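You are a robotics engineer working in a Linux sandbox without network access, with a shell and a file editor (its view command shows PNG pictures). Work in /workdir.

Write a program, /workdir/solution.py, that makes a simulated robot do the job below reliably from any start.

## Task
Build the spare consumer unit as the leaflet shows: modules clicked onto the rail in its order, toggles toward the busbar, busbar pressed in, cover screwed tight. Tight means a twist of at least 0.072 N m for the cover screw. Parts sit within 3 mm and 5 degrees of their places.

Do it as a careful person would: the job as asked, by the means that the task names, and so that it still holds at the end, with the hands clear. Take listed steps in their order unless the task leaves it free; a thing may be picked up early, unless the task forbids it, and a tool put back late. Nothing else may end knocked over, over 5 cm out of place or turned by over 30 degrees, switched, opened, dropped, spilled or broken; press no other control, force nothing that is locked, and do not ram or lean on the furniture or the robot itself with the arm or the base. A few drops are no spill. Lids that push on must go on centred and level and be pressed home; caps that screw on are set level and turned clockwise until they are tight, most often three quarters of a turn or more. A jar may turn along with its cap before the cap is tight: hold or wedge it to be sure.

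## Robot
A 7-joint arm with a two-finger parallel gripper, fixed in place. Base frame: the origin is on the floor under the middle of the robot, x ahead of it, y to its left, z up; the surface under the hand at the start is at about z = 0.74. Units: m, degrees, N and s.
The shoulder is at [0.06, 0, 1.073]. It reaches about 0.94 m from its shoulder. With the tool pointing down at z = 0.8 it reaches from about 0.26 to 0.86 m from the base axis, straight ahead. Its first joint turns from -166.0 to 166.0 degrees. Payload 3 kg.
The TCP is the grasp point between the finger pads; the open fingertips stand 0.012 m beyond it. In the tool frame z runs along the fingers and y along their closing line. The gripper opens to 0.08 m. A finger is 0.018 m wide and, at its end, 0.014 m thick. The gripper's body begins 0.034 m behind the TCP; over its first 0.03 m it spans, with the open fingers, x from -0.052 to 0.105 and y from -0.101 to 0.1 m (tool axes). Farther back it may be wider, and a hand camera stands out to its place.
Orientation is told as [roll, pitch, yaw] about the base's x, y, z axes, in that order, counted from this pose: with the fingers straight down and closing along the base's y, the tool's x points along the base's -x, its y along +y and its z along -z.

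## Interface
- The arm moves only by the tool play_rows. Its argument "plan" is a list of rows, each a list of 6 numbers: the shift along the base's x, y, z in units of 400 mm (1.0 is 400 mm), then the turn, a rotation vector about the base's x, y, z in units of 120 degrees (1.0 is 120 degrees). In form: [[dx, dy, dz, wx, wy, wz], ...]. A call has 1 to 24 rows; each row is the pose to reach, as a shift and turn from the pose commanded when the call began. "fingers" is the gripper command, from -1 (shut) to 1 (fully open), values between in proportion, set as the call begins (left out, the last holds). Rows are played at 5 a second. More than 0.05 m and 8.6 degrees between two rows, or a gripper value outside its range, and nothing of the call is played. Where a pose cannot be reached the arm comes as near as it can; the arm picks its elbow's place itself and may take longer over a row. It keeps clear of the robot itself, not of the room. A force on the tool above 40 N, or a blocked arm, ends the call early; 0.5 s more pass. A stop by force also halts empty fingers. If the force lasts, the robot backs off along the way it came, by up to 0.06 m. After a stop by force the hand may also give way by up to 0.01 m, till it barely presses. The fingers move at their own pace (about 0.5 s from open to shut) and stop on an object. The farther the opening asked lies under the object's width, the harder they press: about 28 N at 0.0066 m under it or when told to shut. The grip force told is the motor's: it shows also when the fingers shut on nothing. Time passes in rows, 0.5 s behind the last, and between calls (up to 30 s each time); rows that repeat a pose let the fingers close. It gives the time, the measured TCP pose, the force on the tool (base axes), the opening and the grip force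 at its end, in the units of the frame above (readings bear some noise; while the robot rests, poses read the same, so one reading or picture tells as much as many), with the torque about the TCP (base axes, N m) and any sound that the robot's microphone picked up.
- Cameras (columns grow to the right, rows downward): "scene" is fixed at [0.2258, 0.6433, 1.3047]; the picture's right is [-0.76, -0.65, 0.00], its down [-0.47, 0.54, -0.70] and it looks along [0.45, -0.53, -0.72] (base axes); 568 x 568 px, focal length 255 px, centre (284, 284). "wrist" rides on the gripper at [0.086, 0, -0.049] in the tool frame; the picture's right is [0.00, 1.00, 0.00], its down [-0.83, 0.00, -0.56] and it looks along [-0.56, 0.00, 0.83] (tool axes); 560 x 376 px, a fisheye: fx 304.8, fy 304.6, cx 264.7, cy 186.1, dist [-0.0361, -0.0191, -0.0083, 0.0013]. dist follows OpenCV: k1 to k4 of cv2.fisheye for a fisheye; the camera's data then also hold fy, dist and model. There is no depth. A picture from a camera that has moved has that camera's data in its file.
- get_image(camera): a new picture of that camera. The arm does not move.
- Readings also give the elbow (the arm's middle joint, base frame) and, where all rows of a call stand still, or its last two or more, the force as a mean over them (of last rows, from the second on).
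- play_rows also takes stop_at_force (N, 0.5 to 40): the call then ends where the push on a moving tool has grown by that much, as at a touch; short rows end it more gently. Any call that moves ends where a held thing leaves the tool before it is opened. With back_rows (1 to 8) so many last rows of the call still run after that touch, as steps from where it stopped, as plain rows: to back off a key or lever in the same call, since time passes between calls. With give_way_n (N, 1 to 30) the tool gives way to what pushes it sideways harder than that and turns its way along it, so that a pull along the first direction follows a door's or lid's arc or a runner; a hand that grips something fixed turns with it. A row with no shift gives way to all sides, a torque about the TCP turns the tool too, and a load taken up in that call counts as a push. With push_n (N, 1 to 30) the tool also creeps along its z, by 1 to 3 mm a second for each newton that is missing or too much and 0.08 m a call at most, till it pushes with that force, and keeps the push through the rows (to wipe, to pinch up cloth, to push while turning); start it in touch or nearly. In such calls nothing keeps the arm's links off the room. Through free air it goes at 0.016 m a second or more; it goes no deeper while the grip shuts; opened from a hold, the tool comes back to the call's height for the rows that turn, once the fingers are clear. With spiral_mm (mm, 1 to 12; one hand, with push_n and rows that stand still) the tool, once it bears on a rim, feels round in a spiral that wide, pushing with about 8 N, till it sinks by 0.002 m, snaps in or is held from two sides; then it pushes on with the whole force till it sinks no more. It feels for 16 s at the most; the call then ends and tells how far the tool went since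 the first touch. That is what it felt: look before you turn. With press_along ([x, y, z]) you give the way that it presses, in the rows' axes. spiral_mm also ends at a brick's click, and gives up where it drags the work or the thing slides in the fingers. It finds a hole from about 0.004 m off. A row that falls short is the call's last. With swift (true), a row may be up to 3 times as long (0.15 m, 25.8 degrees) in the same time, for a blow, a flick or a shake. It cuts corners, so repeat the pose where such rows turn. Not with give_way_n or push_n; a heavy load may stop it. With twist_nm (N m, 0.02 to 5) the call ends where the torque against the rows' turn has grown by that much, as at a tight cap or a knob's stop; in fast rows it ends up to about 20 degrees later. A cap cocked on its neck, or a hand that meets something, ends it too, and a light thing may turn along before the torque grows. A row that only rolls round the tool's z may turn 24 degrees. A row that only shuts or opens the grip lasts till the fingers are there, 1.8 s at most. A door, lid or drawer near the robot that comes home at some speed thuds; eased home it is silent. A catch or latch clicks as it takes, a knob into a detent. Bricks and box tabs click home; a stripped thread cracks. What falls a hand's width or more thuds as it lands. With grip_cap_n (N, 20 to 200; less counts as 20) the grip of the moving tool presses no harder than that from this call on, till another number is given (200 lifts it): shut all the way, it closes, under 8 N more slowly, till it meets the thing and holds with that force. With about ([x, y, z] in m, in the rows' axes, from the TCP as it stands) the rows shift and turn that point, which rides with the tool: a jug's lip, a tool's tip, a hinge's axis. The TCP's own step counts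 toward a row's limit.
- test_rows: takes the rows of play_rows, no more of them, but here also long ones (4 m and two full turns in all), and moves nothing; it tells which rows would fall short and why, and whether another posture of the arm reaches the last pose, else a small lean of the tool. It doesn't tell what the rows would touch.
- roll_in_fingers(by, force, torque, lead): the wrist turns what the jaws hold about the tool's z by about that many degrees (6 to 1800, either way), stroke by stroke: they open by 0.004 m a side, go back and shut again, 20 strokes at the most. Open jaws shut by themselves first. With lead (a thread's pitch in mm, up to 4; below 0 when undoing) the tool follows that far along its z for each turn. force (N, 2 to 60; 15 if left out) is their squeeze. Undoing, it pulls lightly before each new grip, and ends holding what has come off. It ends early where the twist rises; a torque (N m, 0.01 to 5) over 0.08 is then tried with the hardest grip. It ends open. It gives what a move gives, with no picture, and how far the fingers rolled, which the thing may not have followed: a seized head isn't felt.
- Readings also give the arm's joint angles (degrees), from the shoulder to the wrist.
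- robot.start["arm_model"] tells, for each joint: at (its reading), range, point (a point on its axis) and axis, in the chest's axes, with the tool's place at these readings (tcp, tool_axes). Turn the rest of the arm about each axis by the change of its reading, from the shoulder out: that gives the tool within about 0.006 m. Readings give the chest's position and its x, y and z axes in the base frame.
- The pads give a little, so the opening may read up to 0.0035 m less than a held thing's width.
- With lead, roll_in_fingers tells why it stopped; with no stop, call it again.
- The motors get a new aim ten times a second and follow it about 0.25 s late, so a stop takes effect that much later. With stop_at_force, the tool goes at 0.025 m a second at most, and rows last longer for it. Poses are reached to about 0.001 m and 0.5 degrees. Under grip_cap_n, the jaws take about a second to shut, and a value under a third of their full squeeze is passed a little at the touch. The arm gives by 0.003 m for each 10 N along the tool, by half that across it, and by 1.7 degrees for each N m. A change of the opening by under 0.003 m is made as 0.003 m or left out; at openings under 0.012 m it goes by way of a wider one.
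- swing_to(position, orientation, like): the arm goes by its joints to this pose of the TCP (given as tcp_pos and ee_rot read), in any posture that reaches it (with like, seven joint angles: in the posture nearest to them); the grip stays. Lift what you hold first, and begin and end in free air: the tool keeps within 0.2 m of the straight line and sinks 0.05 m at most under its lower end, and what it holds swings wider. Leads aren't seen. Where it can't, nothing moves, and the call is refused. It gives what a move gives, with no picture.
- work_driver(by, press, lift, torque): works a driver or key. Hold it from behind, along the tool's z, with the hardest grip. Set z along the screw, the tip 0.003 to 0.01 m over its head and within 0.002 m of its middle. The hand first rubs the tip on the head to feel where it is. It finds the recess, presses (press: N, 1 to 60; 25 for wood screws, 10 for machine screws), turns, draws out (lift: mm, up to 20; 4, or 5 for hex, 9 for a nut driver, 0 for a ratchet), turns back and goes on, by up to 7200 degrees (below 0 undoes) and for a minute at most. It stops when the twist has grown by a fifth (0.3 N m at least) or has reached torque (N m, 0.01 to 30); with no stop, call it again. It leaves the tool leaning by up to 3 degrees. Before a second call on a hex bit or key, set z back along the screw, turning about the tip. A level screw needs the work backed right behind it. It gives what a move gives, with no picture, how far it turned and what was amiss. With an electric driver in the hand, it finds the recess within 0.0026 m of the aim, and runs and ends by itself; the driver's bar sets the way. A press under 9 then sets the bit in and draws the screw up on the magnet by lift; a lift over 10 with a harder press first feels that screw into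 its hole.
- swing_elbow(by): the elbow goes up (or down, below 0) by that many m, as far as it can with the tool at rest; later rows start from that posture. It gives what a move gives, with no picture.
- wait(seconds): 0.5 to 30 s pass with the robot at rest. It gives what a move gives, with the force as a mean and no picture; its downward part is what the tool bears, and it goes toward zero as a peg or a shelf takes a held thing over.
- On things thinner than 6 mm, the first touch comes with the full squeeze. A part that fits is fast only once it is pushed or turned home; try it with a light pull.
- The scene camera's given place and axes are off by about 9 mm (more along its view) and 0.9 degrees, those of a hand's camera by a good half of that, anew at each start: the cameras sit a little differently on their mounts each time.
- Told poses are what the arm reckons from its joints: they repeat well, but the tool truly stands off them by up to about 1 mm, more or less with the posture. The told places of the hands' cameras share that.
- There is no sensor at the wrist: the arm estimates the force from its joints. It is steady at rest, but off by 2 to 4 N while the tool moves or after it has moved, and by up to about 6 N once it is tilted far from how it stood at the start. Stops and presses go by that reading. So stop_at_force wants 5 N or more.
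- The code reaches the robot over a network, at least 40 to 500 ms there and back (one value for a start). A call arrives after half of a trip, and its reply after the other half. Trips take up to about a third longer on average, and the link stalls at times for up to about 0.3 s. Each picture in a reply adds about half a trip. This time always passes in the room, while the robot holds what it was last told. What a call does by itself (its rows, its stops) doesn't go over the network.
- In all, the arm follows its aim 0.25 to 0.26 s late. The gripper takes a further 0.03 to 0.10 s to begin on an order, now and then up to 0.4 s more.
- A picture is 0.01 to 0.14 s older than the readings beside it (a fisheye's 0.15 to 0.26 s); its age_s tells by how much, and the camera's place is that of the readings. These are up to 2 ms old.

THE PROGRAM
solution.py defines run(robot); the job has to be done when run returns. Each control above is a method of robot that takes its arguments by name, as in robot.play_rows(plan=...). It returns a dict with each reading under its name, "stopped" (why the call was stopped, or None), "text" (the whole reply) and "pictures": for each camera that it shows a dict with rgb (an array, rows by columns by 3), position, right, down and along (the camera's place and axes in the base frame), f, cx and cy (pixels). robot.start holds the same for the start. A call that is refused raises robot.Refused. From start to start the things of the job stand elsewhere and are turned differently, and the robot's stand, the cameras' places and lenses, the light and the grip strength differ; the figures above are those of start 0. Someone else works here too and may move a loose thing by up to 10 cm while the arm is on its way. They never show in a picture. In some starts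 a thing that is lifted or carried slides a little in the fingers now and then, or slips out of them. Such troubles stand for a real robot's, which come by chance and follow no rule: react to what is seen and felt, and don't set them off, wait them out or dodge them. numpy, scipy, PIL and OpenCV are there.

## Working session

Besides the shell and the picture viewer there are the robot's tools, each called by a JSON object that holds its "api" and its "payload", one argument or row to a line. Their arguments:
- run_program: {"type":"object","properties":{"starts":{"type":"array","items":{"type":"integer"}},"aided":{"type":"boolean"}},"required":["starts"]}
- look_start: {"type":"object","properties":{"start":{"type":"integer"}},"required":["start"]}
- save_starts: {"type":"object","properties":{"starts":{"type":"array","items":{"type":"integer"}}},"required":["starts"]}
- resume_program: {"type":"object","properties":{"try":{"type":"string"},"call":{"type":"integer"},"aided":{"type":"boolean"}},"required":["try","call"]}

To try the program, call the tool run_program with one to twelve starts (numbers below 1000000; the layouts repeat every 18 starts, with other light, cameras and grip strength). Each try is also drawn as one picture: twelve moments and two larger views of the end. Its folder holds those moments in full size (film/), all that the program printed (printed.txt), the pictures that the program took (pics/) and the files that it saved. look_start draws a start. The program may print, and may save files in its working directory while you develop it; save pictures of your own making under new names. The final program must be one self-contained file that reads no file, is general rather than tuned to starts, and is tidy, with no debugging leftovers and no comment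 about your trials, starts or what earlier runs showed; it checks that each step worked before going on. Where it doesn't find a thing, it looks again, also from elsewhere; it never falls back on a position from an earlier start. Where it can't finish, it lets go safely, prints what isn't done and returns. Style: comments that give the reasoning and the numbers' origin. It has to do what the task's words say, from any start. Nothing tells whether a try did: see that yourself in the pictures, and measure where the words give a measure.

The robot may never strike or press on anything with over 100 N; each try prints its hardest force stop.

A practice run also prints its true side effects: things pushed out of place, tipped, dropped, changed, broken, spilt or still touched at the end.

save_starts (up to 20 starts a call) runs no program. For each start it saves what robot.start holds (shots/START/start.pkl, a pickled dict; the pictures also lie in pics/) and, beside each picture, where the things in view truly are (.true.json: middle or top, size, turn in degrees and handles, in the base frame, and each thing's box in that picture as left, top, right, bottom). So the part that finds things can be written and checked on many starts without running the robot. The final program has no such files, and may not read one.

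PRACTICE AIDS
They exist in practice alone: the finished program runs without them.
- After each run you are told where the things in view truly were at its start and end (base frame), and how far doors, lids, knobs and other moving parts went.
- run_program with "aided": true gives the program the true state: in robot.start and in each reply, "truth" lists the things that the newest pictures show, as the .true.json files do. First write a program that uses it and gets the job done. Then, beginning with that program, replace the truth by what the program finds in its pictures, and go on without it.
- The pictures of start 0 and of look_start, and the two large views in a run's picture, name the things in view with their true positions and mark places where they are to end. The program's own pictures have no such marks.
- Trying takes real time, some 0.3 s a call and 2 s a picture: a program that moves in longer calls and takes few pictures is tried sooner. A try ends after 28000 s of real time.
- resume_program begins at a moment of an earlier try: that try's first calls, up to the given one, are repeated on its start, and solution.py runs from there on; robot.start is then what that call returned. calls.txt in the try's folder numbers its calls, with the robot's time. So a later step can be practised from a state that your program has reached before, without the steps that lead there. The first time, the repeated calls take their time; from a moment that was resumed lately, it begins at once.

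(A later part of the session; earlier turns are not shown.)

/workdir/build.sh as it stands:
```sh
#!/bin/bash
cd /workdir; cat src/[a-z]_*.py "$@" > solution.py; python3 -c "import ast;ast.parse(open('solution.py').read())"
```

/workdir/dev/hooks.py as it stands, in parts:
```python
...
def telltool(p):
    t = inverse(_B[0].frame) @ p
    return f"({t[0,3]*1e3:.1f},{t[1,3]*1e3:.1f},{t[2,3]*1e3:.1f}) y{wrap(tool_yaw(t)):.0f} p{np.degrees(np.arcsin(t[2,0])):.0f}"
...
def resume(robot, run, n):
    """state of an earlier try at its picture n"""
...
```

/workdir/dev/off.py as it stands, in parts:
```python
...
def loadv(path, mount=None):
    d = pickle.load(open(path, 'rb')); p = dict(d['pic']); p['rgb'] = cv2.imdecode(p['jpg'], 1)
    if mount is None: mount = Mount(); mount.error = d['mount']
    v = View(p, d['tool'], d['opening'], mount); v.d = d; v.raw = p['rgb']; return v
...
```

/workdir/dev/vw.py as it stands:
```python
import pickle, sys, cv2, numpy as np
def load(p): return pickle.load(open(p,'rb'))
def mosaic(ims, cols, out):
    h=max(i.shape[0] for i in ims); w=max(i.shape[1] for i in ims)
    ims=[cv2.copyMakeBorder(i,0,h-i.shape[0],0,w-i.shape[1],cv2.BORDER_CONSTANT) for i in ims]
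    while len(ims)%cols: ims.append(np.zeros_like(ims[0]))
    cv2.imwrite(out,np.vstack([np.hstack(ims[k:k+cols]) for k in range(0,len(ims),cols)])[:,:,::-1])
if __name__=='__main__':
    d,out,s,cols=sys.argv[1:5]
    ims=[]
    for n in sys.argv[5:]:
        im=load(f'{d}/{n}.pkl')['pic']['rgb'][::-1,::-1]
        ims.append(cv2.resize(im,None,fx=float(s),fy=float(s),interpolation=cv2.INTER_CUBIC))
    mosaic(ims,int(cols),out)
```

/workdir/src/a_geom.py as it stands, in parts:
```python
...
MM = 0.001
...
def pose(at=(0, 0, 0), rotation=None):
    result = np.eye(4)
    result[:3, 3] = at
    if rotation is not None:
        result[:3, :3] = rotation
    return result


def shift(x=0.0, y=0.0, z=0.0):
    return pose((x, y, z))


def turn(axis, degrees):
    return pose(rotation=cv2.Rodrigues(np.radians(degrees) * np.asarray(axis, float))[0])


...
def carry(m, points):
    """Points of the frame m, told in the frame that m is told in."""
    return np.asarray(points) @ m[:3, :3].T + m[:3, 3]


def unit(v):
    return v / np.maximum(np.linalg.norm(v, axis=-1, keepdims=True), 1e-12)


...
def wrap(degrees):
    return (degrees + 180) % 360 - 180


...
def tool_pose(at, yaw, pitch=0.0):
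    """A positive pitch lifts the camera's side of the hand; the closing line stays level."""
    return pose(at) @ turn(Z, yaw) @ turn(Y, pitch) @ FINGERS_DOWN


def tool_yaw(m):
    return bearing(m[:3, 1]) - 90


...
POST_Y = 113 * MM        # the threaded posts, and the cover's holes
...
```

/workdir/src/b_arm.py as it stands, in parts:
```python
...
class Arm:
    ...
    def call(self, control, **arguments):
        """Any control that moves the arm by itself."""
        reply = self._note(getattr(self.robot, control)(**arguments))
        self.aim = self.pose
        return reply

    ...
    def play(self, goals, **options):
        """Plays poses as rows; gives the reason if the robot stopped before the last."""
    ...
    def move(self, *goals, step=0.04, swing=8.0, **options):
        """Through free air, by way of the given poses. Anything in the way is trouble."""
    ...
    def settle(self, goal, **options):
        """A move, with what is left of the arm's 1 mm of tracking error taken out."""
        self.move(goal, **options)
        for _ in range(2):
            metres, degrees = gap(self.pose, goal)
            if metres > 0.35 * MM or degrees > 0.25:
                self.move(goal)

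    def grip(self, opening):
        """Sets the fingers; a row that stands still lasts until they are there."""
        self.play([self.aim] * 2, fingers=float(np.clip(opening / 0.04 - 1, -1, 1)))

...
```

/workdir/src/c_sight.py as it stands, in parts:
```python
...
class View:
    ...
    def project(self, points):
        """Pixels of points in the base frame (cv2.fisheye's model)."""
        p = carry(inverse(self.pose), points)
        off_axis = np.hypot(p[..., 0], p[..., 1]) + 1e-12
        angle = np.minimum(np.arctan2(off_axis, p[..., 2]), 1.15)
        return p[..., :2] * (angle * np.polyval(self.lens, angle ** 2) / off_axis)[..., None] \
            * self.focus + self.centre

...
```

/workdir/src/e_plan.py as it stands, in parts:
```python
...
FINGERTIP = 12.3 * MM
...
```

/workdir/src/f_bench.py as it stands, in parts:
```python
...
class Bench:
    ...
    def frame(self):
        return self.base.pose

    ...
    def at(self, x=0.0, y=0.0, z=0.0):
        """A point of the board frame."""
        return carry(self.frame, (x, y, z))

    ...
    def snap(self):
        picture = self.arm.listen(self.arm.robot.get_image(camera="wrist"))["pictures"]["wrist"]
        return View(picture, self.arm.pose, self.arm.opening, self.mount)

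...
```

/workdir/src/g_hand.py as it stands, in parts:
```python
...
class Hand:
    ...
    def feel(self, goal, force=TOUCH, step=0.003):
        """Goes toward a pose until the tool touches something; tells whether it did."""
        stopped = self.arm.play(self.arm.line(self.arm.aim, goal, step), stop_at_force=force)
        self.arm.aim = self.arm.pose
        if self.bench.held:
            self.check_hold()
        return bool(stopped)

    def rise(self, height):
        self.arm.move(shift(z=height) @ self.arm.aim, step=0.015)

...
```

View /workdir/pics/a.png

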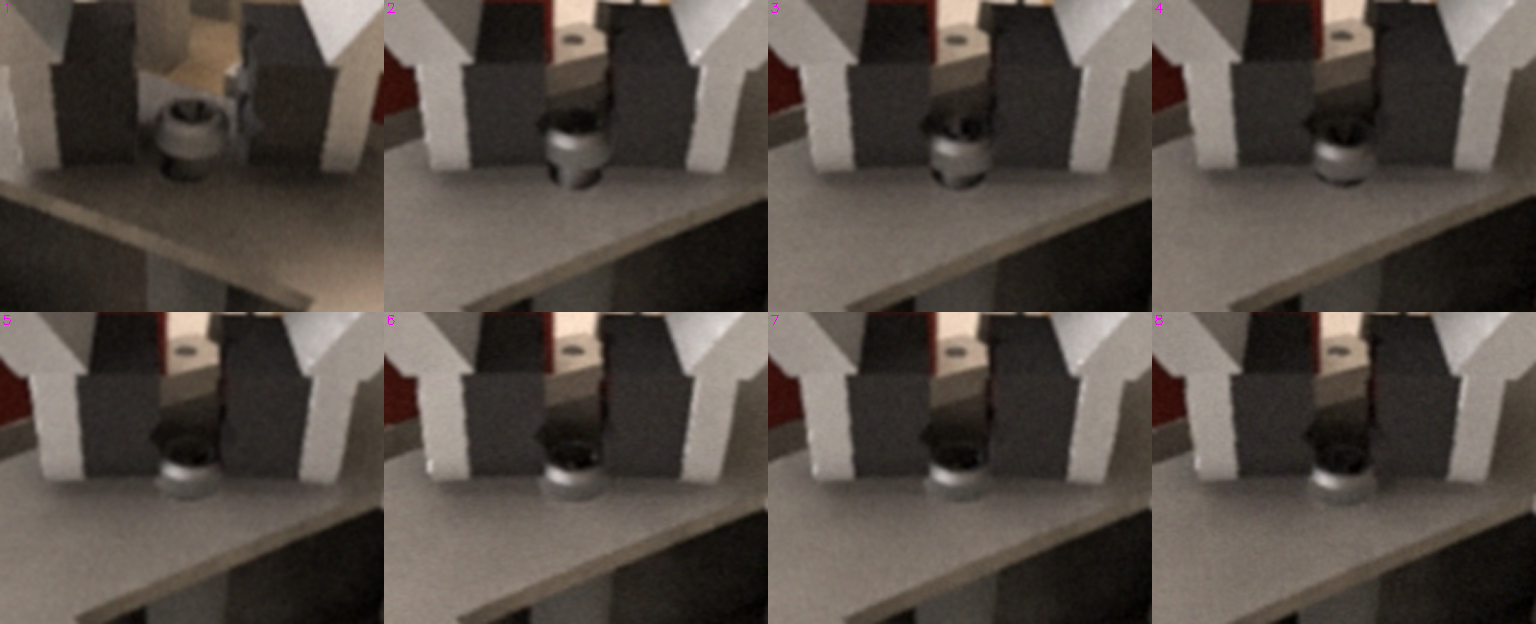

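```bash
cd /workdir; tail -1 runs/015_start9/calls.txt
cat > dev/t8.py <<'E'


def run(robot):
    arm, b, hand = resume(robot, '013_start9', 29)
    def tool(a, e=0.0055, z=0.0005): return pose(b.at(0, POST_Y, 0.072 + FINGERTIP + z)) @ turn(Z, b.heading + a) @ shift(y=e) @ tool_pose((0, 0, 0), 90)
    def trial(shut, limit, step, **k):
        arm.play([tool(30, **k)] * 2, fingers=-1 if shut else 0.013 / 0.04 - 1)
        s = arm.play([tool(a, **k) for a in np.linspace(30, -30, int(60 / step) + 1)[1:]], twist_nm=limit)
        print('shut' if shut else 'open', limit, step, k, 'stop' if s else '-', telltool(arm.pose), arm.reply['ft_torque'][2], arm.opening)
        arm.aim = arm.pose
        arm.play([arm.aim], fingers=0.013 / 0.04 - 1)
        arm.move(*[tool(a, **k) for a in np.linspace(wrap(tool_yaw(arm.pose) - b.heading - 90), 30, 5)[1:]])
    for limit in (0.03, 0.05, 0.08, 0.12):
        for step in (3, 7.5): trial(False, limit, step)
    for limit in (0.05, 0.08, 0.12, 0.16, 0.2, 0.3):
        trial(True, limit, 3)
    arm.move(tool(30, 0))
    for limit in (0.05, 0.08, 0.12, 0.16, 0.2, 0.3):
        trial(True, limit, 3, e=0)
    arm.move(tool(0, 0))
    for by, t in ((20, 0.08), (20, 0.1), (20, 0.2)):
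        arm.call('roll_in_fingers', by=by, torque=t, lead=0.8); print(telltool(arm.pose))
    b.snap()
E
./build.sh dev/hooks.py dev/t8.py
```

```text
253 584.9 s play_rows
```

{"api": "resume_program", "payload": {
  "try": "015_start9",
  "call": 253
}}

```text
start 9: the program ran to its end; ended at 773 s after 86 calls; force stops 0; side effects: none; picture: runs/016_start9/film.png
truly, at the start (base frame, m): front cover middle [0.634, 0.368, 0.778], turned -45.0 degrees; main switch middle [0.297, 0.783, 0.77], turned 60.0 degrees; safety switch middle [0.2, 0.808, 0.79], turned -45.0 degrees; forty amp breaker middle [0.133, 0.692, 0.79], turned -45.0 degrees; thirty-two amp breaker middle [0.299, 0.709, 0.79], turned -45.0 degrees; sixteen amp breaker middle [0.069, 0.755, 0.79], turned -45.0 degrees; sixteen amp breaker middle [0.204, 0.621, 0.79], turned -45.0 degrees; six amp breaker middle [0.168, 0.656, 0.79], turned -45.0 degrees; six amp breaker middle [0.158, 0.851, 0.79], turned -45.0 degrees; blank module middle [0.101, 0.723, 0.786], turned -45.0 degrees; busbar middle [0.304, 0.416, 0.756], turned -40.0 degrees; cover screw middle [0.335, 0.496, 0.756], turned 176.0 degrees; cross screwdriver middle [0.55, 0.274, 0.767], turned -45.0 degrees; consumer unit board middle [0.388, 0.529, 0.754], turned -45.0 degrees; consumer unit base middle [0.423, 0.564, 0.787], turned -45.0 degrees
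truly, at the end (base frame, m): front cover middle [0.423, 0.563, 0.814], turned 135.0 degrees; main switch middle [0.297, 0.783, 0.77], turned 63.0 degrees; safety switch middle [0.201, 0.809, 0.79], turned -45.0 degrees; forty amp breaker middle [0.134, 0.692, 0.79], turned -45.0 degrees; thirty-two amp breaker middle [0.3, 0.709, 0.79], turned -45.0 degrees; sixteen amp breaker middle [0.07, 0.756, 0.79], turned -45.0 degrees; sixteen amp breaker middle [0.204, 0.621, 0.79], turned -45.0 degrees; six amp breaker middle [0.169, 0.657, 0.79], turned -45.0 degrees; six amp breaker middle [0.158, 0.851, 0.79], turned -45.0 degrees; blank module middle [0.102, 0.724, 0.786], turned -45.0 degrees; busbar middle [0.304, 0.416, 0.756], turned -40.0 degrees; cover screw middle [0.335, 0.495, 0.755], turned -131.0 degrees; cover screw middle [0.343, 0.644, 0.819], turned 13.0 degrees; consumer unit base middle [0.423, 0.564, 0.787], turned -45.0 degrees; consumer unit board middle [0.388, 0.529, 0.754], turned -45.0 degrees; consumer unit leaflet middle [0.641, 0.649, 0.873], turned -45.0 degrees
open 0.03 3 {} stop (-1.8,117.4,84.8) y113 p0 0.14 0.0133
open 0.03 7.5 {} stop (1.6,119.2,84.3) y73 p-0 0.11 0.0133
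open 0.05 3 {} stop (-1.7,118.2,84.3) y108 p0 0.09 0.0133
open 0.05 7.5 {} stop (-0.9,117.3,84.8) y109 p-0 0.09 0.0133
open 0.08 3 {} stop (0.6,117.4,84.4) y88 p0 0.24 0.0133
open 0.08 7.5 {} - (2.8,117.5,85.0) y60 p0 0.09 0.0133
open 0.12 3 {} stop (-1.5,119.5,84.5) y102 p-0 0.15 0.0133
open 0.12 7.5 {} stop (-2.3,119.4,84.7) y107 p-0 0.09 0.0133
shut 0.05 3 {} stop (-2.8,117.4,85.0) y120 p-0 0.22 0.0072
shut 0.08 3 {} - (2.6,118.0,85.2) y60 p-0 0.04 0.0075
shut 0.12 3 {} stop (0.2,118.2,84.3) y86 p-0 0.17 0.0075
shut 0.16 3 {} stop (2.0,118.1,85.3) y67 p-0 0.23 0.0078
shut 0.2 3 {} - (2.5,117.2,85.2) y60 p-0 0.11 0.0078
shut 0.3 3 {} - (2.7,118.0,85.2) y60 p-0 0.1 0.0078
shut 0.05 3 {'e': 0} stop (-0.3,112.9,85.3) y120 p-0 0.03 0.0075
shut 0.08 3 {'e': 0} stop (-0.1,112.7,85.1) y106 p-0 0.05 0.0075
shut 0.12 3 {'e': 0} stop (-0.1,112.4,85.1) y85 p-0 0.1 0.0072
shut 0.16 3 {'e': 0} - (-0.1,112.9,85.1) y60 p0 0.06 0.0075
shut 0.2 3 {'e': 0} - (-0.2,112.9,84.2) y60 p-0 0.06 0.0078
shut 0.3 3 {'e': 0} - (0.0,113.4,85.3) y60 p-0 0.16 0.0075
(-0.4,112.7,85.2) y70 p-0
(-0.1,113.5,85.3) y50 p-0
(-0.1,113.2,85.2) y30 p-0
```

```bash
cd /workdir; cut -c1-330 runs/016_start9/log.txt | sed -E 's/ +/ /g' | tail -9
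```

```text
[640s v0] ! stopped in row 2: the torque grew by the amount asked; the commanded pose is now the measured one F [-0.9 0.3 1.1] w 0.0072 q [48.9, 45.8, 21.6, 89.0, -20.3, 48.9, -87.1]
[659s v0] ! stopped in row 13: the torque grew by the amount asked; the commanded pose is now the measured one F [-2.1 -0.1 2.2] w 0.0075 q [54.1, 45.1, 15.3, 88.3, -14.5, 48.4, -56.4]
[671s v0] ! stopped in row 20: the torque grew by the amount asked; the commanded pose is now the measured one F [-0.9 -0.2 1.3] w 0.0078 q [56.0, 45.0, 12.8, 87.8, -11.8, 48.6, -38.7]
[703s v0] ! stopped in row 2: the torque grew by the amount asked; the commanded pose is now the measured one F [0. 1.3 1.4] w 0.0075 q [47.1, 46.4, 23.5, 88.5, -22.2, 49.7, -86.6]
[710s v0] ! stopped in row 6: the torque grew by the amount asked; the commanded pose is now the measured one F [0.3 0.9 3.6] w 0.0075 q [48.9, 46.1, 21.2, 88.3, -19.9, 49.8, -74.0]
[719s v0] ! stopped in row 13: the torque grew by the amount asked; the commanded pose is now the measured one F [-1.7 1.4 1.1] w 0.0072 q [51.4, 45.0, 17.9, 89.2, -16.7, 48.1, -54.7]
[762s v0] ! fingers rolled: 20.0 / strokes: 1 F [-0.5 0.55 1.21] w 0.0145 q [53.3, 44.7, 15.6, 89.1, -14.7, 48.1, -40.4]
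[767s v0] ! fingers rolled: 20.0 / strokes: 1 F [0.78 1.57 2.5 ] w 0.0148 q [56.2, 44.2, 12.2, 89.1, -11.3, 47.7, -22.1]
[772s v0] ! fingers rolled: 20.0 / strokes: 1 F [-0.68 1.96 1.51] w 0.0148 q [59.0, 43.8, 8.7, 89.3, -8.0, 47.3, -4.2]
```

```bash
cd /workdir; cat > dev/t8.py <<'E'


def run(robot):
    arm, b, hand = resume(robot, '013_start9', 29)
    def tool(a, e=0.0, z=0.0005): return pose(b.at(0, POST_Y, 0.072 + FINGERTIP + z)) @ turn(Z, b.heading + a) @ shift(y=e) @ tool_pose((0, 0, 0), 90)
    OPEN = 0.013 / 0.04 - 1
    arm.move(tool(0, z=0.003)); hand.feel(tool(0, z=-0.005), step=0.002); print('touch', telltool(arm.pose), arm.force)
    for z in (0.0005, -0.0008):
        arm.play([arm.aim], fingers=OPEN); arm.aim = arm.pose
        arm.settle(tool(0, z=z, e=0.002)); arm.grip(0); print('z', z, telltool(arm.pose), arm.opening, arm.force)
        side = unit(b.frame[:3, 1])
        for k in range(8):
            s = arm.play([pose(-0.001 * side) @ arm.aim] * 3)
            print('  ', k + 1, telltool(arm.pose), np.round(arm.force @ b.frame[:3, :3], 1), arm.opening, s or '')
            if s: break
        arm.play([arm.pose] * 2)
    for z in (0.0005, -0.0008):
      for limit in (0.15, 0.2, 0.3, 0.4):
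        arm.play([arm.aim], fingers=0.02 / 0.04 - 1); arm.aim = arm.pose
        arm.move(*[tool(a, z=z) for a in (10, 30)])
        s = arm.play([tool(a, z=z) for a in np.linspace(30, -30, 21)[1:]], twist_nm=limit, fingers=-1)
        print(z, limit, 'stop' if s else '-', telltool(arm.pose), arm.reply['ft_torque'][2], arm.opening)
    arm.play([arm.aim], fingers=OPEN)
    b.snap()
E
./build.sh dev/hooks.py dev/t8.py; grep turned runs/015_start9/log.txt | sed -E 's/.*turned ([0-9]+).*T \[[^,]*,[^,]*, ([^]]*)\].*/\1 \2/' | awk '{g=($1<33)?"free":"seated"; s[g]+=$2; q[g]+=$2*$2; n[g]++} END{for(g in s) print g, s[g]/n[g], sqrt(q[g]/n[g]-(s[g]/n[g])^2), n[g]}'
```

```text
seated 0.0586957 0.100534 23
free 0.0557576 0.0968607 33
```

{"api": "resume_program", "payload": {
  "try": "015_start9",
  "call": 253
}}

```text
start 9: the program ran to its end; ended at 702 s after 55 calls; force stops 1, the hardest at 40 N; side effects: cu cover is still touched; picture: runs/017_start9/film.png
truly, at the start (base frame, m): front cover middle [0.634, 0.368, 0.778], turned -45.0 degrees; main switch middle [0.297, 0.783, 0.77], turned 60.0 degrees; safety switch middle [0.2, 0.808, 0.79], turned -45.0 degrees; forty amp breaker middle [0.133, 0.692, 0.79], turned -45.0 degrees; thirty-two amp breaker middle [0.299, 0.709, 0.79], turned -45.0 degrees; sixteen amp breaker middle [0.069, 0.755, 0.79], turned -45.0 degrees; sixteen amp breaker middle [0.204, 0.621, 0.79], turned -45.0 degrees; six amp breaker middle [0.168, 0.656, 0.79], turned -45.0 degrees; six amp breaker middle [0.158, 0.851, 0.79], turned -45.0 degrees; blank module middle [0.101, 0.723, 0.786], turned -45.0 degrees; busbar middle [0.304, 0.416, 0.756], turned -40.0 degrees; cover screw middle [0.335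, 0.496, 0.756], turned 176.0 degrees; cross screwdriver middle [0.55, 0.274, 0.767], turned -45.0 degrees; consumer unit board middle [0.388, 0.529, 0.754], turned -45.0 degrees; consumer unit base middle [0.423, 0.564, 0.787], turned -45.0 degrees
truly, at the end (base frame, m): front cover middle [0.423, 0.563, 0.814], turned 135.0 degrees; main switch middle [0.297, 0.783, 0.77], turned 63.0 degrees; safety switch middle [0.201, 0.808, 0.79], turned -45.0 degrees; forty amp breaker middle [0.134, 0.692, 0.79], turned -45.0 degrees; thirty-two amp breaker middle [0.3, 0.709, 0.79], turned -45.0 degrees; sixteen amp breaker middle [0.07, 0.755, 0.79], turned -45.0 degrees; sixteen amp breaker middle [0.204, 0.621, 0.79], turned -45.0 degrees; six amp breaker middle [0.169, 0.656, 0.79], turned -45.0 degrees; six amp breaker middle [0.158, 0.851, 0.79], turned -45.0 degrees; blank module middle [0.102, 0.724, 0.786], turned -45.0 degrees; busbar middle [0.304, 0.416, 0.756], turned -40.0 degrees; cover screw middle [0.343, 0.643, 0.819], turned 14.0 degrees; consumer unit base middle [0.423, 0.564, 0.787], turned -45.0 degrees; consumer unit board middle [0.388, 0.529, 0.754], turned -45.0 degrees; consumer unit leaflet middle [0.641, 0.649, 0.873], turned -45.0 degrees; cross screwdriver middle [0.551, 0.274, 0.767], turned -45.0 degrees
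touch (0.6,113.1,84.1) y90 p-0 [0.2 0.9 0.9]
z 0.0005 (-0.3,114.4,84.8) y90 p-0 0.0072 [-0.52  1.83  2.04]
   1 (-0.2,114.4,84.9) y90 p-0 [2.4 3.5 1.8] 0.0072 
   2 (-0.2,114.4,84.9) y90 p-0 [2.7 4.1 1.6] 0.0072 
   3 (-0.3,114.3,85.0) y90 p-0 [2.7 7.9 1.6] 0.0072 
   4 (-0.3,114.3,85.0) y90 p-0 [2.4 8.  1.6] 0.0072 
   5 (-0.3,114.1,85.0) y90 p-0 [ 3.8 10.   1.6] 0.0072 
   6 (-0.7,114.0,85.1) y90 p-0 [ 3.8 11.4  1.4] 0.0072 
   7 (-0.8,113.7,85.2) y90 p-0 [ 2.8 13.2  1.3] 0.0072 
   8 (-1.5,112.9,85.2) y90 p-0 [ 2.3 13.5  1.4] 0.0072 
z -0.0008 (-0.4,115.0,84.2) y90 p-0 0.0174 [-3.88  0.08  6.53]
   1 (-0.3,114.6,84.3) y90 p-0 [1.6 2.4 1. ] 0.0087 
   2 (-0.4,114.6,84.3) y90 p-0 [2.9 4.7 1. ] 0.0087 
   3 (-0.6,113.7,84.1) y90 p-0 [0.8 5.  0.6] 0.0087 
   4 (-0.4,112.7,84.4) y90 p-0 [0.8 5.1 0.5] 0.0087 
   5 (-0.3,111.7,84.0) y90 p-0 [0.7 5.3 0.5] 0.0087 
   6 (-0.4,110.9,84.1) y90 p-0 [1.3 5.1 0.5] 0.0087 
   7 (-0.6,109.3,84.3) y90 p-0 [ 1.6  6.6 -0.4] 0.0087 stopped in row 3: the held thing left the tool; the commanded pose is now the measured one
0.0005 0.15 - (0.1,113.1,85.0) y60 p-0 -0.03 0.0075
0.0005 0.2 stop (-0.4,112.7,85.1) y90 p-0 0.11 0.0072
0.0005 0.3 - (-0.1,112.9,85.1) y60 p0 0.28 0.0075
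0.0005 0.4 - (-0.2,112.5,85.0) y60 p0 0.19 0.0075
-0.0008 0.15 stop (0.1,112.2,84.3) y97 p-0 0.13 0.0078
-0.0008 0.2 - (0.1,112.8,84.2) y60 p-0 0.04 0.0078
-0.0008 0.3 - (0.6,113.1,84.1) y60 p0 -0.05 0.0078
-0.0008 0.4 - (0.8,114.4,84.2) y61 p-0 0.11 0.0078
```

```bash
cd /workdir; grep -n get_image runs/015_start9/calls.txt | tail -8 | tr '\n' ' '; cat > dev/t8.py <<'E'


def run(robot):
    arm, b, hand = resume(robot, '013_start9', 29)
    def tool(a, e=0.0, z=0.0005): return pose(b.at(0, POST_Y, 0.072 + FINGERTIP + z)) @ turn(Z, b.heading + a) @ shift(y=e) @ tool_pose((0, 0, 0), 90)
    OPEN = 0.013 / 0.04 - 1
    arm.play([arm.aim], fingers=OPEN, grip_cap_n=200); arm.aim = arm.pose
    side = unit(b.frame[:3, 1])
    for z in (0.5, 1.2, 1.9, 2.6, 3.3, 4.0):
        arm.settle(tool(0, z=z * MM, e=0.002)); arm.grip(0); p0, f0, w = arm.pose, arm.force, arm.opening; out = []
        for k in range(12):
            s = arm.play([pose(-0.002 * side) @ arm.aim] * 3)
            d, f = (p0 - arm.pose)[:3, 3] @ side / MM, (arm.force - f0) @ side
            out.append(f"{d:.1f}:{f:.0f}")
            if s or d > 3 or f > 30: break
        print(z, telltool(p0), w, *out, s or '')
        arm.play([arm.pose] * 2)
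        arm.play([arm.aim], fingers=OPEN); arm.aim = arm.pose
    b.snap(); hand.rise(0.02)
E
./build.sh dev/hooks.py dev/t8.py
```

```text
134:134 235.4 s get_image 150:150 282.3 s get_image 167:167 333.4 s get_image 184:184 382.6 s get_image 201:201 432.2 s get_image 218:218 481.9 s get_image 235:235 531.6 s get_image 252:252 581.8 s get_image 
```

{"api": "resume_program", "payload": {
  "try": "015_start9",
  "call": 185
}}

```text
start 9: the program ran to its end; ended at 483 s after 69 calls; force stops 0; side effects: none; picture: runs/018_start9/film.png
truly, at the start (base frame, m): front cover middle [0.634, 0.368, 0.778], turned -45.0 degrees; main switch middle [0.297, 0.783, 0.77], turned 60.0 degrees; safety switch middle [0.2, 0.808, 0.79], turned -45.0 degrees; forty amp breaker middle [0.133, 0.692, 0.79], turned -45.0 degrees; thirty-two amp breaker middle [0.299, 0.709, 0.79], turned -45.0 degrees; sixteen amp breaker middle [0.069, 0.755, 0.79], turned -45.0 degrees; sixteen amp breaker middle [0.204, 0.621, 0.79], turned -45.0 degrees; six amp breaker middle [0.168, 0.656, 0.79], turned -45.0 degrees; six amp breaker middle [0.158, 0.851, 0.79], turned -45.0 degrees; blank module middle [0.101, 0.723, 0.786], turned -45.0 degrees; busbar middle [0.304, 0.416, 0.756], turned -40.0 degrees; cover screw middle [0.335, 0.496, 0.756], turned 176.0 degrees; cross screwdriver middle [0.55, 0.274, 0.767], turned -45.0 degrees; consumer unit board middle [0.388, 0.529, 0.754], turned -45.0 degrees; consumer unit base middle [0.423, 0.564, 0.787], turned -45.0 degrees
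truly, at the end (base frame, m): front cover middle [0.434, 0.552, 0.814], turned 136.0 degrees; main switch middle [0.297, 0.782, 0.77], turned 62.0 degrees; safety switch middle [0.201, 0.808, 0.79], turned -45.0 degrees; forty amp breaker middle [0.134, 0.691, 0.79], turned -45.0 degrees; thirty-two amp breaker middle [0.3, 0.709, 0.79], turned -45.0 degrees; sixteen amp breaker middle [0.07, 0.755, 0.79], turned -45.0 degrees; sixteen amp breaker middle [0.204, 0.62, 0.79], turned -45.0 degrees; six amp breaker middle [0.169, 0.656, 0.79], turned -45.0 degrees; six amp breaker middle [0.159, 0.85, 0.79], turned -45.0 degrees; blank module middle [0.102, 0.723, 0.786], turned -45.0 degrees; busbar middle [0.305, 0.415, 0.756], turned -40.0 degrees; cover screw middle [0.354, 0.631, 0.821], turned 136.0 degrees; consumer unit base middle [0.435, 0.552, 0.787], turned -44.0 degrees; consumer unit board middle [0.388, 0.528, 0.754], turned -45.0 degrees; consumer unit leaflet middle [0.641, 0.649, 0.873], turned -45.0 degrees; cross screwdriver middle [0.551, 0.274, 0.767], turned -45.0 degrees
0.5 (-0.1,115.1,84.7) y90 p-0 0.0078 0.1:4 0.1:7 0.7:9 1.3:12 2.2:13 3.6:13 
1.2 (-0.5,115.6,84.6) y90 p-0 0.0078 0.1:3 0.3:7 0.5:10 0.8:12 3.7:12 
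1.9 (-0.8,115.4,85.8) y90 p-0 0.0078 0.1:4 0.3:7 0.4:11 1.0:14 3.0:13 3.9:15 
2.6 (-0.7,118.4,87.4) y90 p-0 0.0 0.1:1 0.4:5 0.6:8 0.4:11 2.8:11 3.9:13 
3.3 (-0.1,115.6,88.1) y90 p0 0.0 0.7:3 0.8:6 1.1:9 8.3:6 
4.0 (0.4,115.0,87.6) y90 p0 0.0 0.1:3 0.2:7 0.5:10 1.5:13 1.6:14 5.2:13
```

```bash
cd /workdir; cat > dev/t8.py <<'E'


def run(robot):
    arm, b, hand = resume(robot, '013_start9', 29)
    def tool(a, e=0.0, z=0.0005): return pose(b.at(0, POST_Y, 0.072 + FINGERTIP + z)) @ turn(Z, b.heading + a) @ shift(y=e) @ tool_pose((0, 0, 0), 90)
    OPEN = 0.013 / 0.04 - 1
    for z, e, cap in ((2.4, 0, 200), (1.5, 0, 200), (1.5, 5.5, 200), (1.5, 0, 20), (2.4, 0, 20)):
        arm.play([arm.aim], fingers=OPEN, grip_cap_n=cap); arm.aim = arm.pose
        arm.settle(tool(0, z=z * MM, e=e * MM)); arm.grip(0); p0, f0, w, g = arm.pose, arm.force, arm.opening, arm.reply['finger_force']; out = []
        for k in range(12):
            s = arm.play([shift(z=-0.002) @ arm.aim] * 3)
            d, f = (p0 - arm.pose)[2, 3] / MM, (arm.force - f0)[2]
            out.append(f"{d:.1f}:{f:.0f}")
            if s or d > z + 0.3 or f > 30: break
        print(z, e, telltool(p0), w, g, *out, s or '')
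        arm.play([arm.pose] * 2); print('    eased', telltool(arm.pose), arm.force)
    arm.play([arm.aim], fingers=OPEN); arm.aim = arm.pose
    hand.rise(0.02)
E
./build.sh dev/hooks.py dev/t8.py
```

```text
(no output)
```

{"api": "resume_program", "payload": {
  "try": "015_start9",
  "call": 253
}}

```text
start 9: the program ran to its end; ended at 697 s after 78 calls; force stops 0; side effects: none; picture: runs/019_start9/film.png
truly, at the start (base frame, m): front cover middle [0.634, 0.368, 0.778], turned -45.0 degrees; main switch middle [0.297, 0.783, 0.77], turned 60.0 degrees; safety switch middle [0.2, 0.808, 0.79], turned -45.0 degrees; forty amp breaker middle [0.133, 0.692, 0.79], turned -45.0 degrees; thirty-two amp breaker middle [0.299, 0.709, 0.79], turned -45.0 degrees; sixteen amp breaker middle [0.069, 0.755, 0.79], turned -45.0 degrees; sixteen amp breaker middle [0.204, 0.621, 0.79], turned -45.0 degrees; six amp breaker middle [0.168, 0.656, 0.79], turned -45.0 degrees; six amp breaker middle [0.158, 0.851, 0.79], turned -45.0 degrees; blank module middle [0.101, 0.723, 0.786], turned -45.0 degrees; busbar middle [0.304, 0.416, 0.756], turned -40.0 degrees; cover screw middle [0.335, 0.496, 0.756], turned 176.0 degrees; cross screwdriver middle [0.55, 0.274, 0.767], turned -45.0 degrees; consumer unit board middle [0.388, 0.529, 0.754], turned -45.0 degrees; consumer unit base middle [0.423, 0.564, 0.787], turned -45.0 degrees
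truly, at the end (base frame, m): front cover middle [0.423, 0.564, 0.814], turned 135.0 degrees; main switch middle [0.298, 0.784, 0.77], turned 63.0 degrees; safety switch middle [0.201, 0.809, 0.79], turned -45.0 degrees; forty amp breaker middle [0.134, 0.693, 0.79], turned -45.0 degrees; thirty-two amp breaker middle [0.3, 0.71, 0.79], turned -45.0 degrees; sixteen amp breaker middle [0.07, 0.756, 0.79], turned -45.0 degrees; sixteen amp breaker middle [0.205, 0.622, 0.79], turned -45.0 degrees; six amp breaker middle [0.169, 0.657, 0.79], turned -45.0 degrees; six amp breaker middle [0.159, 0.852, 0.79], turned -45.0 degrees; blank module middle [0.102, 0.724, 0.786], turned -45.0 degrees; busbar middle [0.305, 0.417, 0.756], turned -40.0 degrees; cover screw middle [0.343, 0.645, 0.819], turned 22.0 degrees; consumer unit base middle [0.423, 0.565, 0.787], turned -45.0 degrees; consumer unit board middle [0.388, 0.53, 0.754], turned -45.0 degrees; consumer unit leaflet middle [0.641, 0.649, 0.873], turned -45.0 degrees; cross screwdriver middle [0.551, 0.275, 0.767], turned -45.0 degrees
2.4 0 (-0.2,112.8,86.8) y90 p0 0.0075 36.9 0.1:3 0.2:7 0.4:9 0.5:12 2.0:15 2.1:18 2.2:22 2.3:25 2.3:29 2.4:33 
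    eased (0.1,113.2,84.5) y90 p0 [-0.4  1.1  1.9]
1.5 0 (0.2,113.3,85.3) y90 p-0 0.0072 37.4 0.1:3 0.2:7 0.0:10 0.0:12 0.1:16 0.2:20 0.3:23 0.3:27 0.4:30 0.4:34 
    eased (0.2,113.6,85.0) y90 p-0 [0.7 0.1 0. ]
1.5 5.5 (-0.2,118.3,85.9) y90 p-0 0.0072 36.9 0.1:4 0.2:7 0.3:11 0.4:13 0.9:16 1.0:20 1.1:24 1.2:28 1.3:31 
    eased (0.0,118.7,84.7) y90 p-0 [-0.6  1.9  0.2]
1.5 0 (0.2,113.0,85.9) y90 p0 0.0075 22.3 0.1:4 0.1:7 0.8:10 0.9:13 1.0:16 1.0:19 1.1:22 1.1:26 1.2:30 1.2:33 
    eased (0.5,113.4,84.9) y90 p-0 [-0.1  1.2  2.5]
2.4 0 (0.4,113.1,86.5) y90 p0 0.0075 28.3 0.1:2 0.2:6 0.4:10 1.4:13 1.5:16 1.6:19 1.7:23 1.7:26 1.8:29 1.8:33 
    eased (0.6,113.9,84.8) y90 p-0 [-0.2  2.4  2.6]
```

```bash
cd /workdir; sed -i 's/for z, e, cap in .*/for z, e, cap in ((2.5, 0, 200), (3.5, 0, 200), (4.5, 0, 200), (5.5, 0, 200), (6.5, 0, 200), (2.5, 0, 20)):/; s/if s or d > z + 0.3 or f > 30: break/if s or d > 1.2 or f > 30: break/; s/; print(.    eased.*//' dev/t8.py; ./build.sh dev/hooks.py dev/t8.py
cat > dev/s3.py <<'E'
from off import *
v=loadv('/workdir/runs/014_start9/v004.pkl'); v2=loadv('/workdir/runs/014_start9/v002.pkl'); ims=[]
for v in (v,v2):
    u=v.project(carry(v.tool,[(0,0,.010)]))[0]; sc=5
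    c=cv2.getRectSubPix(v.raw,(150,130),tuple(map(float,u))); c=np.clip((c/255.)**.6*300,0,255).astype(np.uint8); c=cv2.resize(c,None,fx=sc,fy=sc,interpolation=cv2.INTER_CUBIC)
    for z,col in ((9.1,(0,255,0)),(12.3,(255,0,255))):
        for s in (1,-1):
            h=v.d['opening']/2
            P=np.array([(x*MM,s*(h+y*MM),z*MM) for x,y in ((9,14),(9,0),(-9,0))])
            q=(v.project(carry(v.tool,P))-u+(75,65))*sc
            cv2.polylines(c,[np.int32(q)],False,col,1)
    ims.append(c[::-1,::-1])
mosaic(ims,2,'/workdir/pics/a.png')
E
./o s3.py
```

```text
(no output)
```

{"api": "resume_program", "payload": {
  "try": "015_start9",
  "call": 151
}}

```text
start 9: the program ran to its end; ended at 391 s after 73 calls; force stops 0; side effects: none; picture: runs/020_start9/film.png
truly, at the start (base frame, m): front cover middle [0.634, 0.368, 0.778], turned -45.0 degrees; main switch middle [0.297, 0.783, 0.77], turned 60.0 degrees; safety switch middle [0.2, 0.808, 0.79], turned -45.0 degrees; forty amp breaker middle [0.133, 0.692, 0.79], turned -45.0 degrees; thirty-two amp breaker middle [0.299, 0.709, 0.79], turned -45.0 degrees; sixteen amp breaker middle [0.069, 0.755, 0.79], turned -45.0 degrees; sixteen amp breaker middle [0.204, 0.621, 0.79], turned -45.0 degrees; six amp breaker middle [0.168, 0.656, 0.79], turned -45.0 degrees; six amp breaker middle [0.158, 0.851, 0.79], turned -45.0 degrees; blank module middle [0.101, 0.723, 0.786], turned -45.0 degrees; busbar middle [0.304, 0.416, 0.756], turned -40.0 degrees; cover screw middle [0.335, 0.496, 0.756], turned 176.0 degrees; cross screwdriver middle [0.55, 0.274, 0.767], turned -45.0 degrees; consumer unit board middle [0.388, 0.529, 0.754], turned -45.0 degrees; consumer unit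 base middle [0.423, 0.564, 0.787], turned -45.0 degrees
truly, at the end (base frame, m): front cover middle [0.423, 0.564, 0.814], turned 135.0 degrees; main switch middle [0.297, 0.783, 0.77], turned 63.0 degrees; safety switch middle [0.201, 0.809, 0.79], turned -45.0 degrees; forty amp breaker middle [0.133, 0.692, 0.79], turned -45.0 degrees; thirty-two amp breaker middle [0.3, 0.71, 0.79], turned -45.0 degrees; sixteen amp breaker middle [0.07, 0.756, 0.79], turned -45.0 degrees; sixteen amp breaker middle [0.204, 0.621, 0.79], turned -45.0 degrees; six amp breaker middle [0.169, 0.657, 0.79], turned -45.0 degrees; six amp breaker middle [0.158, 0.851, 0.79], turned -45.0 degrees; blank module middle [0.102, 0.724, 0.786], turned -45.0 degrees; busbar middle [0.304, 0.416, 0.756], turned -40.0 degrees; cover screw middle [0.343, 0.644, 0.823], turned -69.0 degrees; consumer unit base middle [0.423, 0.564, 0.787], turned -45.0 degrees; consumer unit board middle [0.388, 0.529, 0.754], turned -45.0 degrees; consumer unit leaflet middle [0.641, 0.649, 0.873], turned -45.0 degrees; cross screwdriver middle [0.55, 0.275, 0.767], turned -45.0 degrees
2.5 0 (-0.3,114.1,87.3) y90 p-0 0.0078 37.6 0.0:3 0.1:7 0.1:10 0.2:14 0.4:17 1.6:20 
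3.5 0 (0.2,113.7,88.0) y90 p-0 0.0078 37.2 0.0:3 0.1:7 0.1:11 0.3:14 0.4:18 2.1:19 
4.5 0 (0.2,112.9,89.1) y90 p0 0.0072 36.8 0.1:3 0.1:7 0.2:10 0.3:14 0.4:17 0.4:21 0.5:25 0.6:28 0.7:31 
5.5 0 (0.3,113.3,90.1) y90 p0 0.0075 36.6 0.0:4 0.0:8 0.0:11 0.2:15 1.4:16 
6.5 0 (0.0,113.3,91.0) y90 p-0 0.0075 36.7 0.5:2 0.6:5 0.7:9 0.9:12 1.2:15 1.6:17 
2.5 0 (0.1,113.5,86.7) y90 p0 0.0081 22.1 0.0:4 0.0:7 0.8:10 1.1:12 1.2:16
```

View /workdir/pics/a.png

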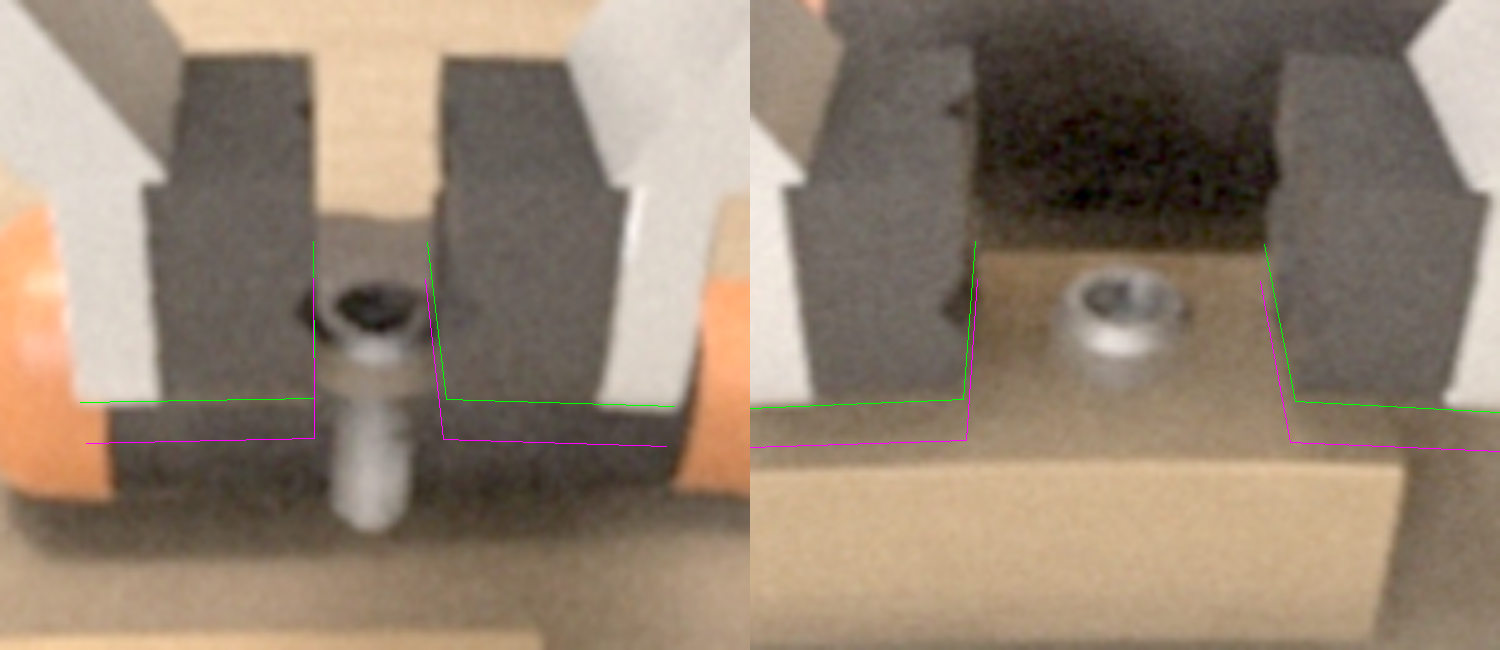

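```bash
cd /workdir; ls; wc -l src/*.py dev/*.py; cat build.sh; cat o; ls runs
```

```text
build.sh
data
dev
o
pics
runs
shots
solution.py
src
start0
   296 src/a_geom.py
   181 src/b_arm.py
   245 src/c_sight.py
   253 src/d_find.py
   262 src/e_plan.py
   240 src/f_bench.py
   192 src/g_hand.py
   114 src/h_job.py
    18 dev/f1.py
    33 dev/f2.py
    17 dev/f3.py
    16 dev/g1.py
    13 dev/g2.py
    29 dev/g3.py
    16 dev/g4.py
    46 dev/g5.py
    30 dev/g6.py
   149 dev/geo.py
    86 dev/hooks.py
     8 dev/i1.py
    11 dev/l1.py
    13 dev/m1.py
    61 dev/off.py
    20 dev/p1.py
    13 dev/p2.py
    12 dev/p3.py
    12 dev/s1.py
     8 dev/s2.py
    13 dev/s3.py
    17 dev/t1.py
    36 dev/t2.py
    31 dev/t3.py
    12 dev/t4.py
    19 dev/t5.py
    13 dev/t6.py
    22 dev/t7.py
    18 dev/t8.py
    14 dev/vw.py
    43 dev/xlib.py
  2632 total
#!/bin/bash
cd /workdir; cat src/[a-z]_*.py "$@" > solution.py; python3 -c "import ast;ast.parse(open('solution.py').read())"
#!/bin/bash
cd /workdir/dev; PYTHONPATH=/workdir/dev:$PYTHONPATH python3 "$@"
002_start0
003_start10
004_start10
005_start1
006_start0
006_start2
006_start3
006_start4
006_start5
006_start6
006_start7
006_start8
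006_start9
007_start10
007_start11
007_start12
007_start13
007_start14
007_start15
007_start16
007_start17
008_start1
008_start11
008_start13
008_start3
009_start13
010_start4
011_start11
011_start13
011_start3
011_start6
012_start11
012_start13
012_start3
012_start6
013_start0
013_start2
013_start3
013_start5
013_start6
013_start9
014_start9
015_start9
016_start9
017_start9
018_start9
019_start9
020_start9
```

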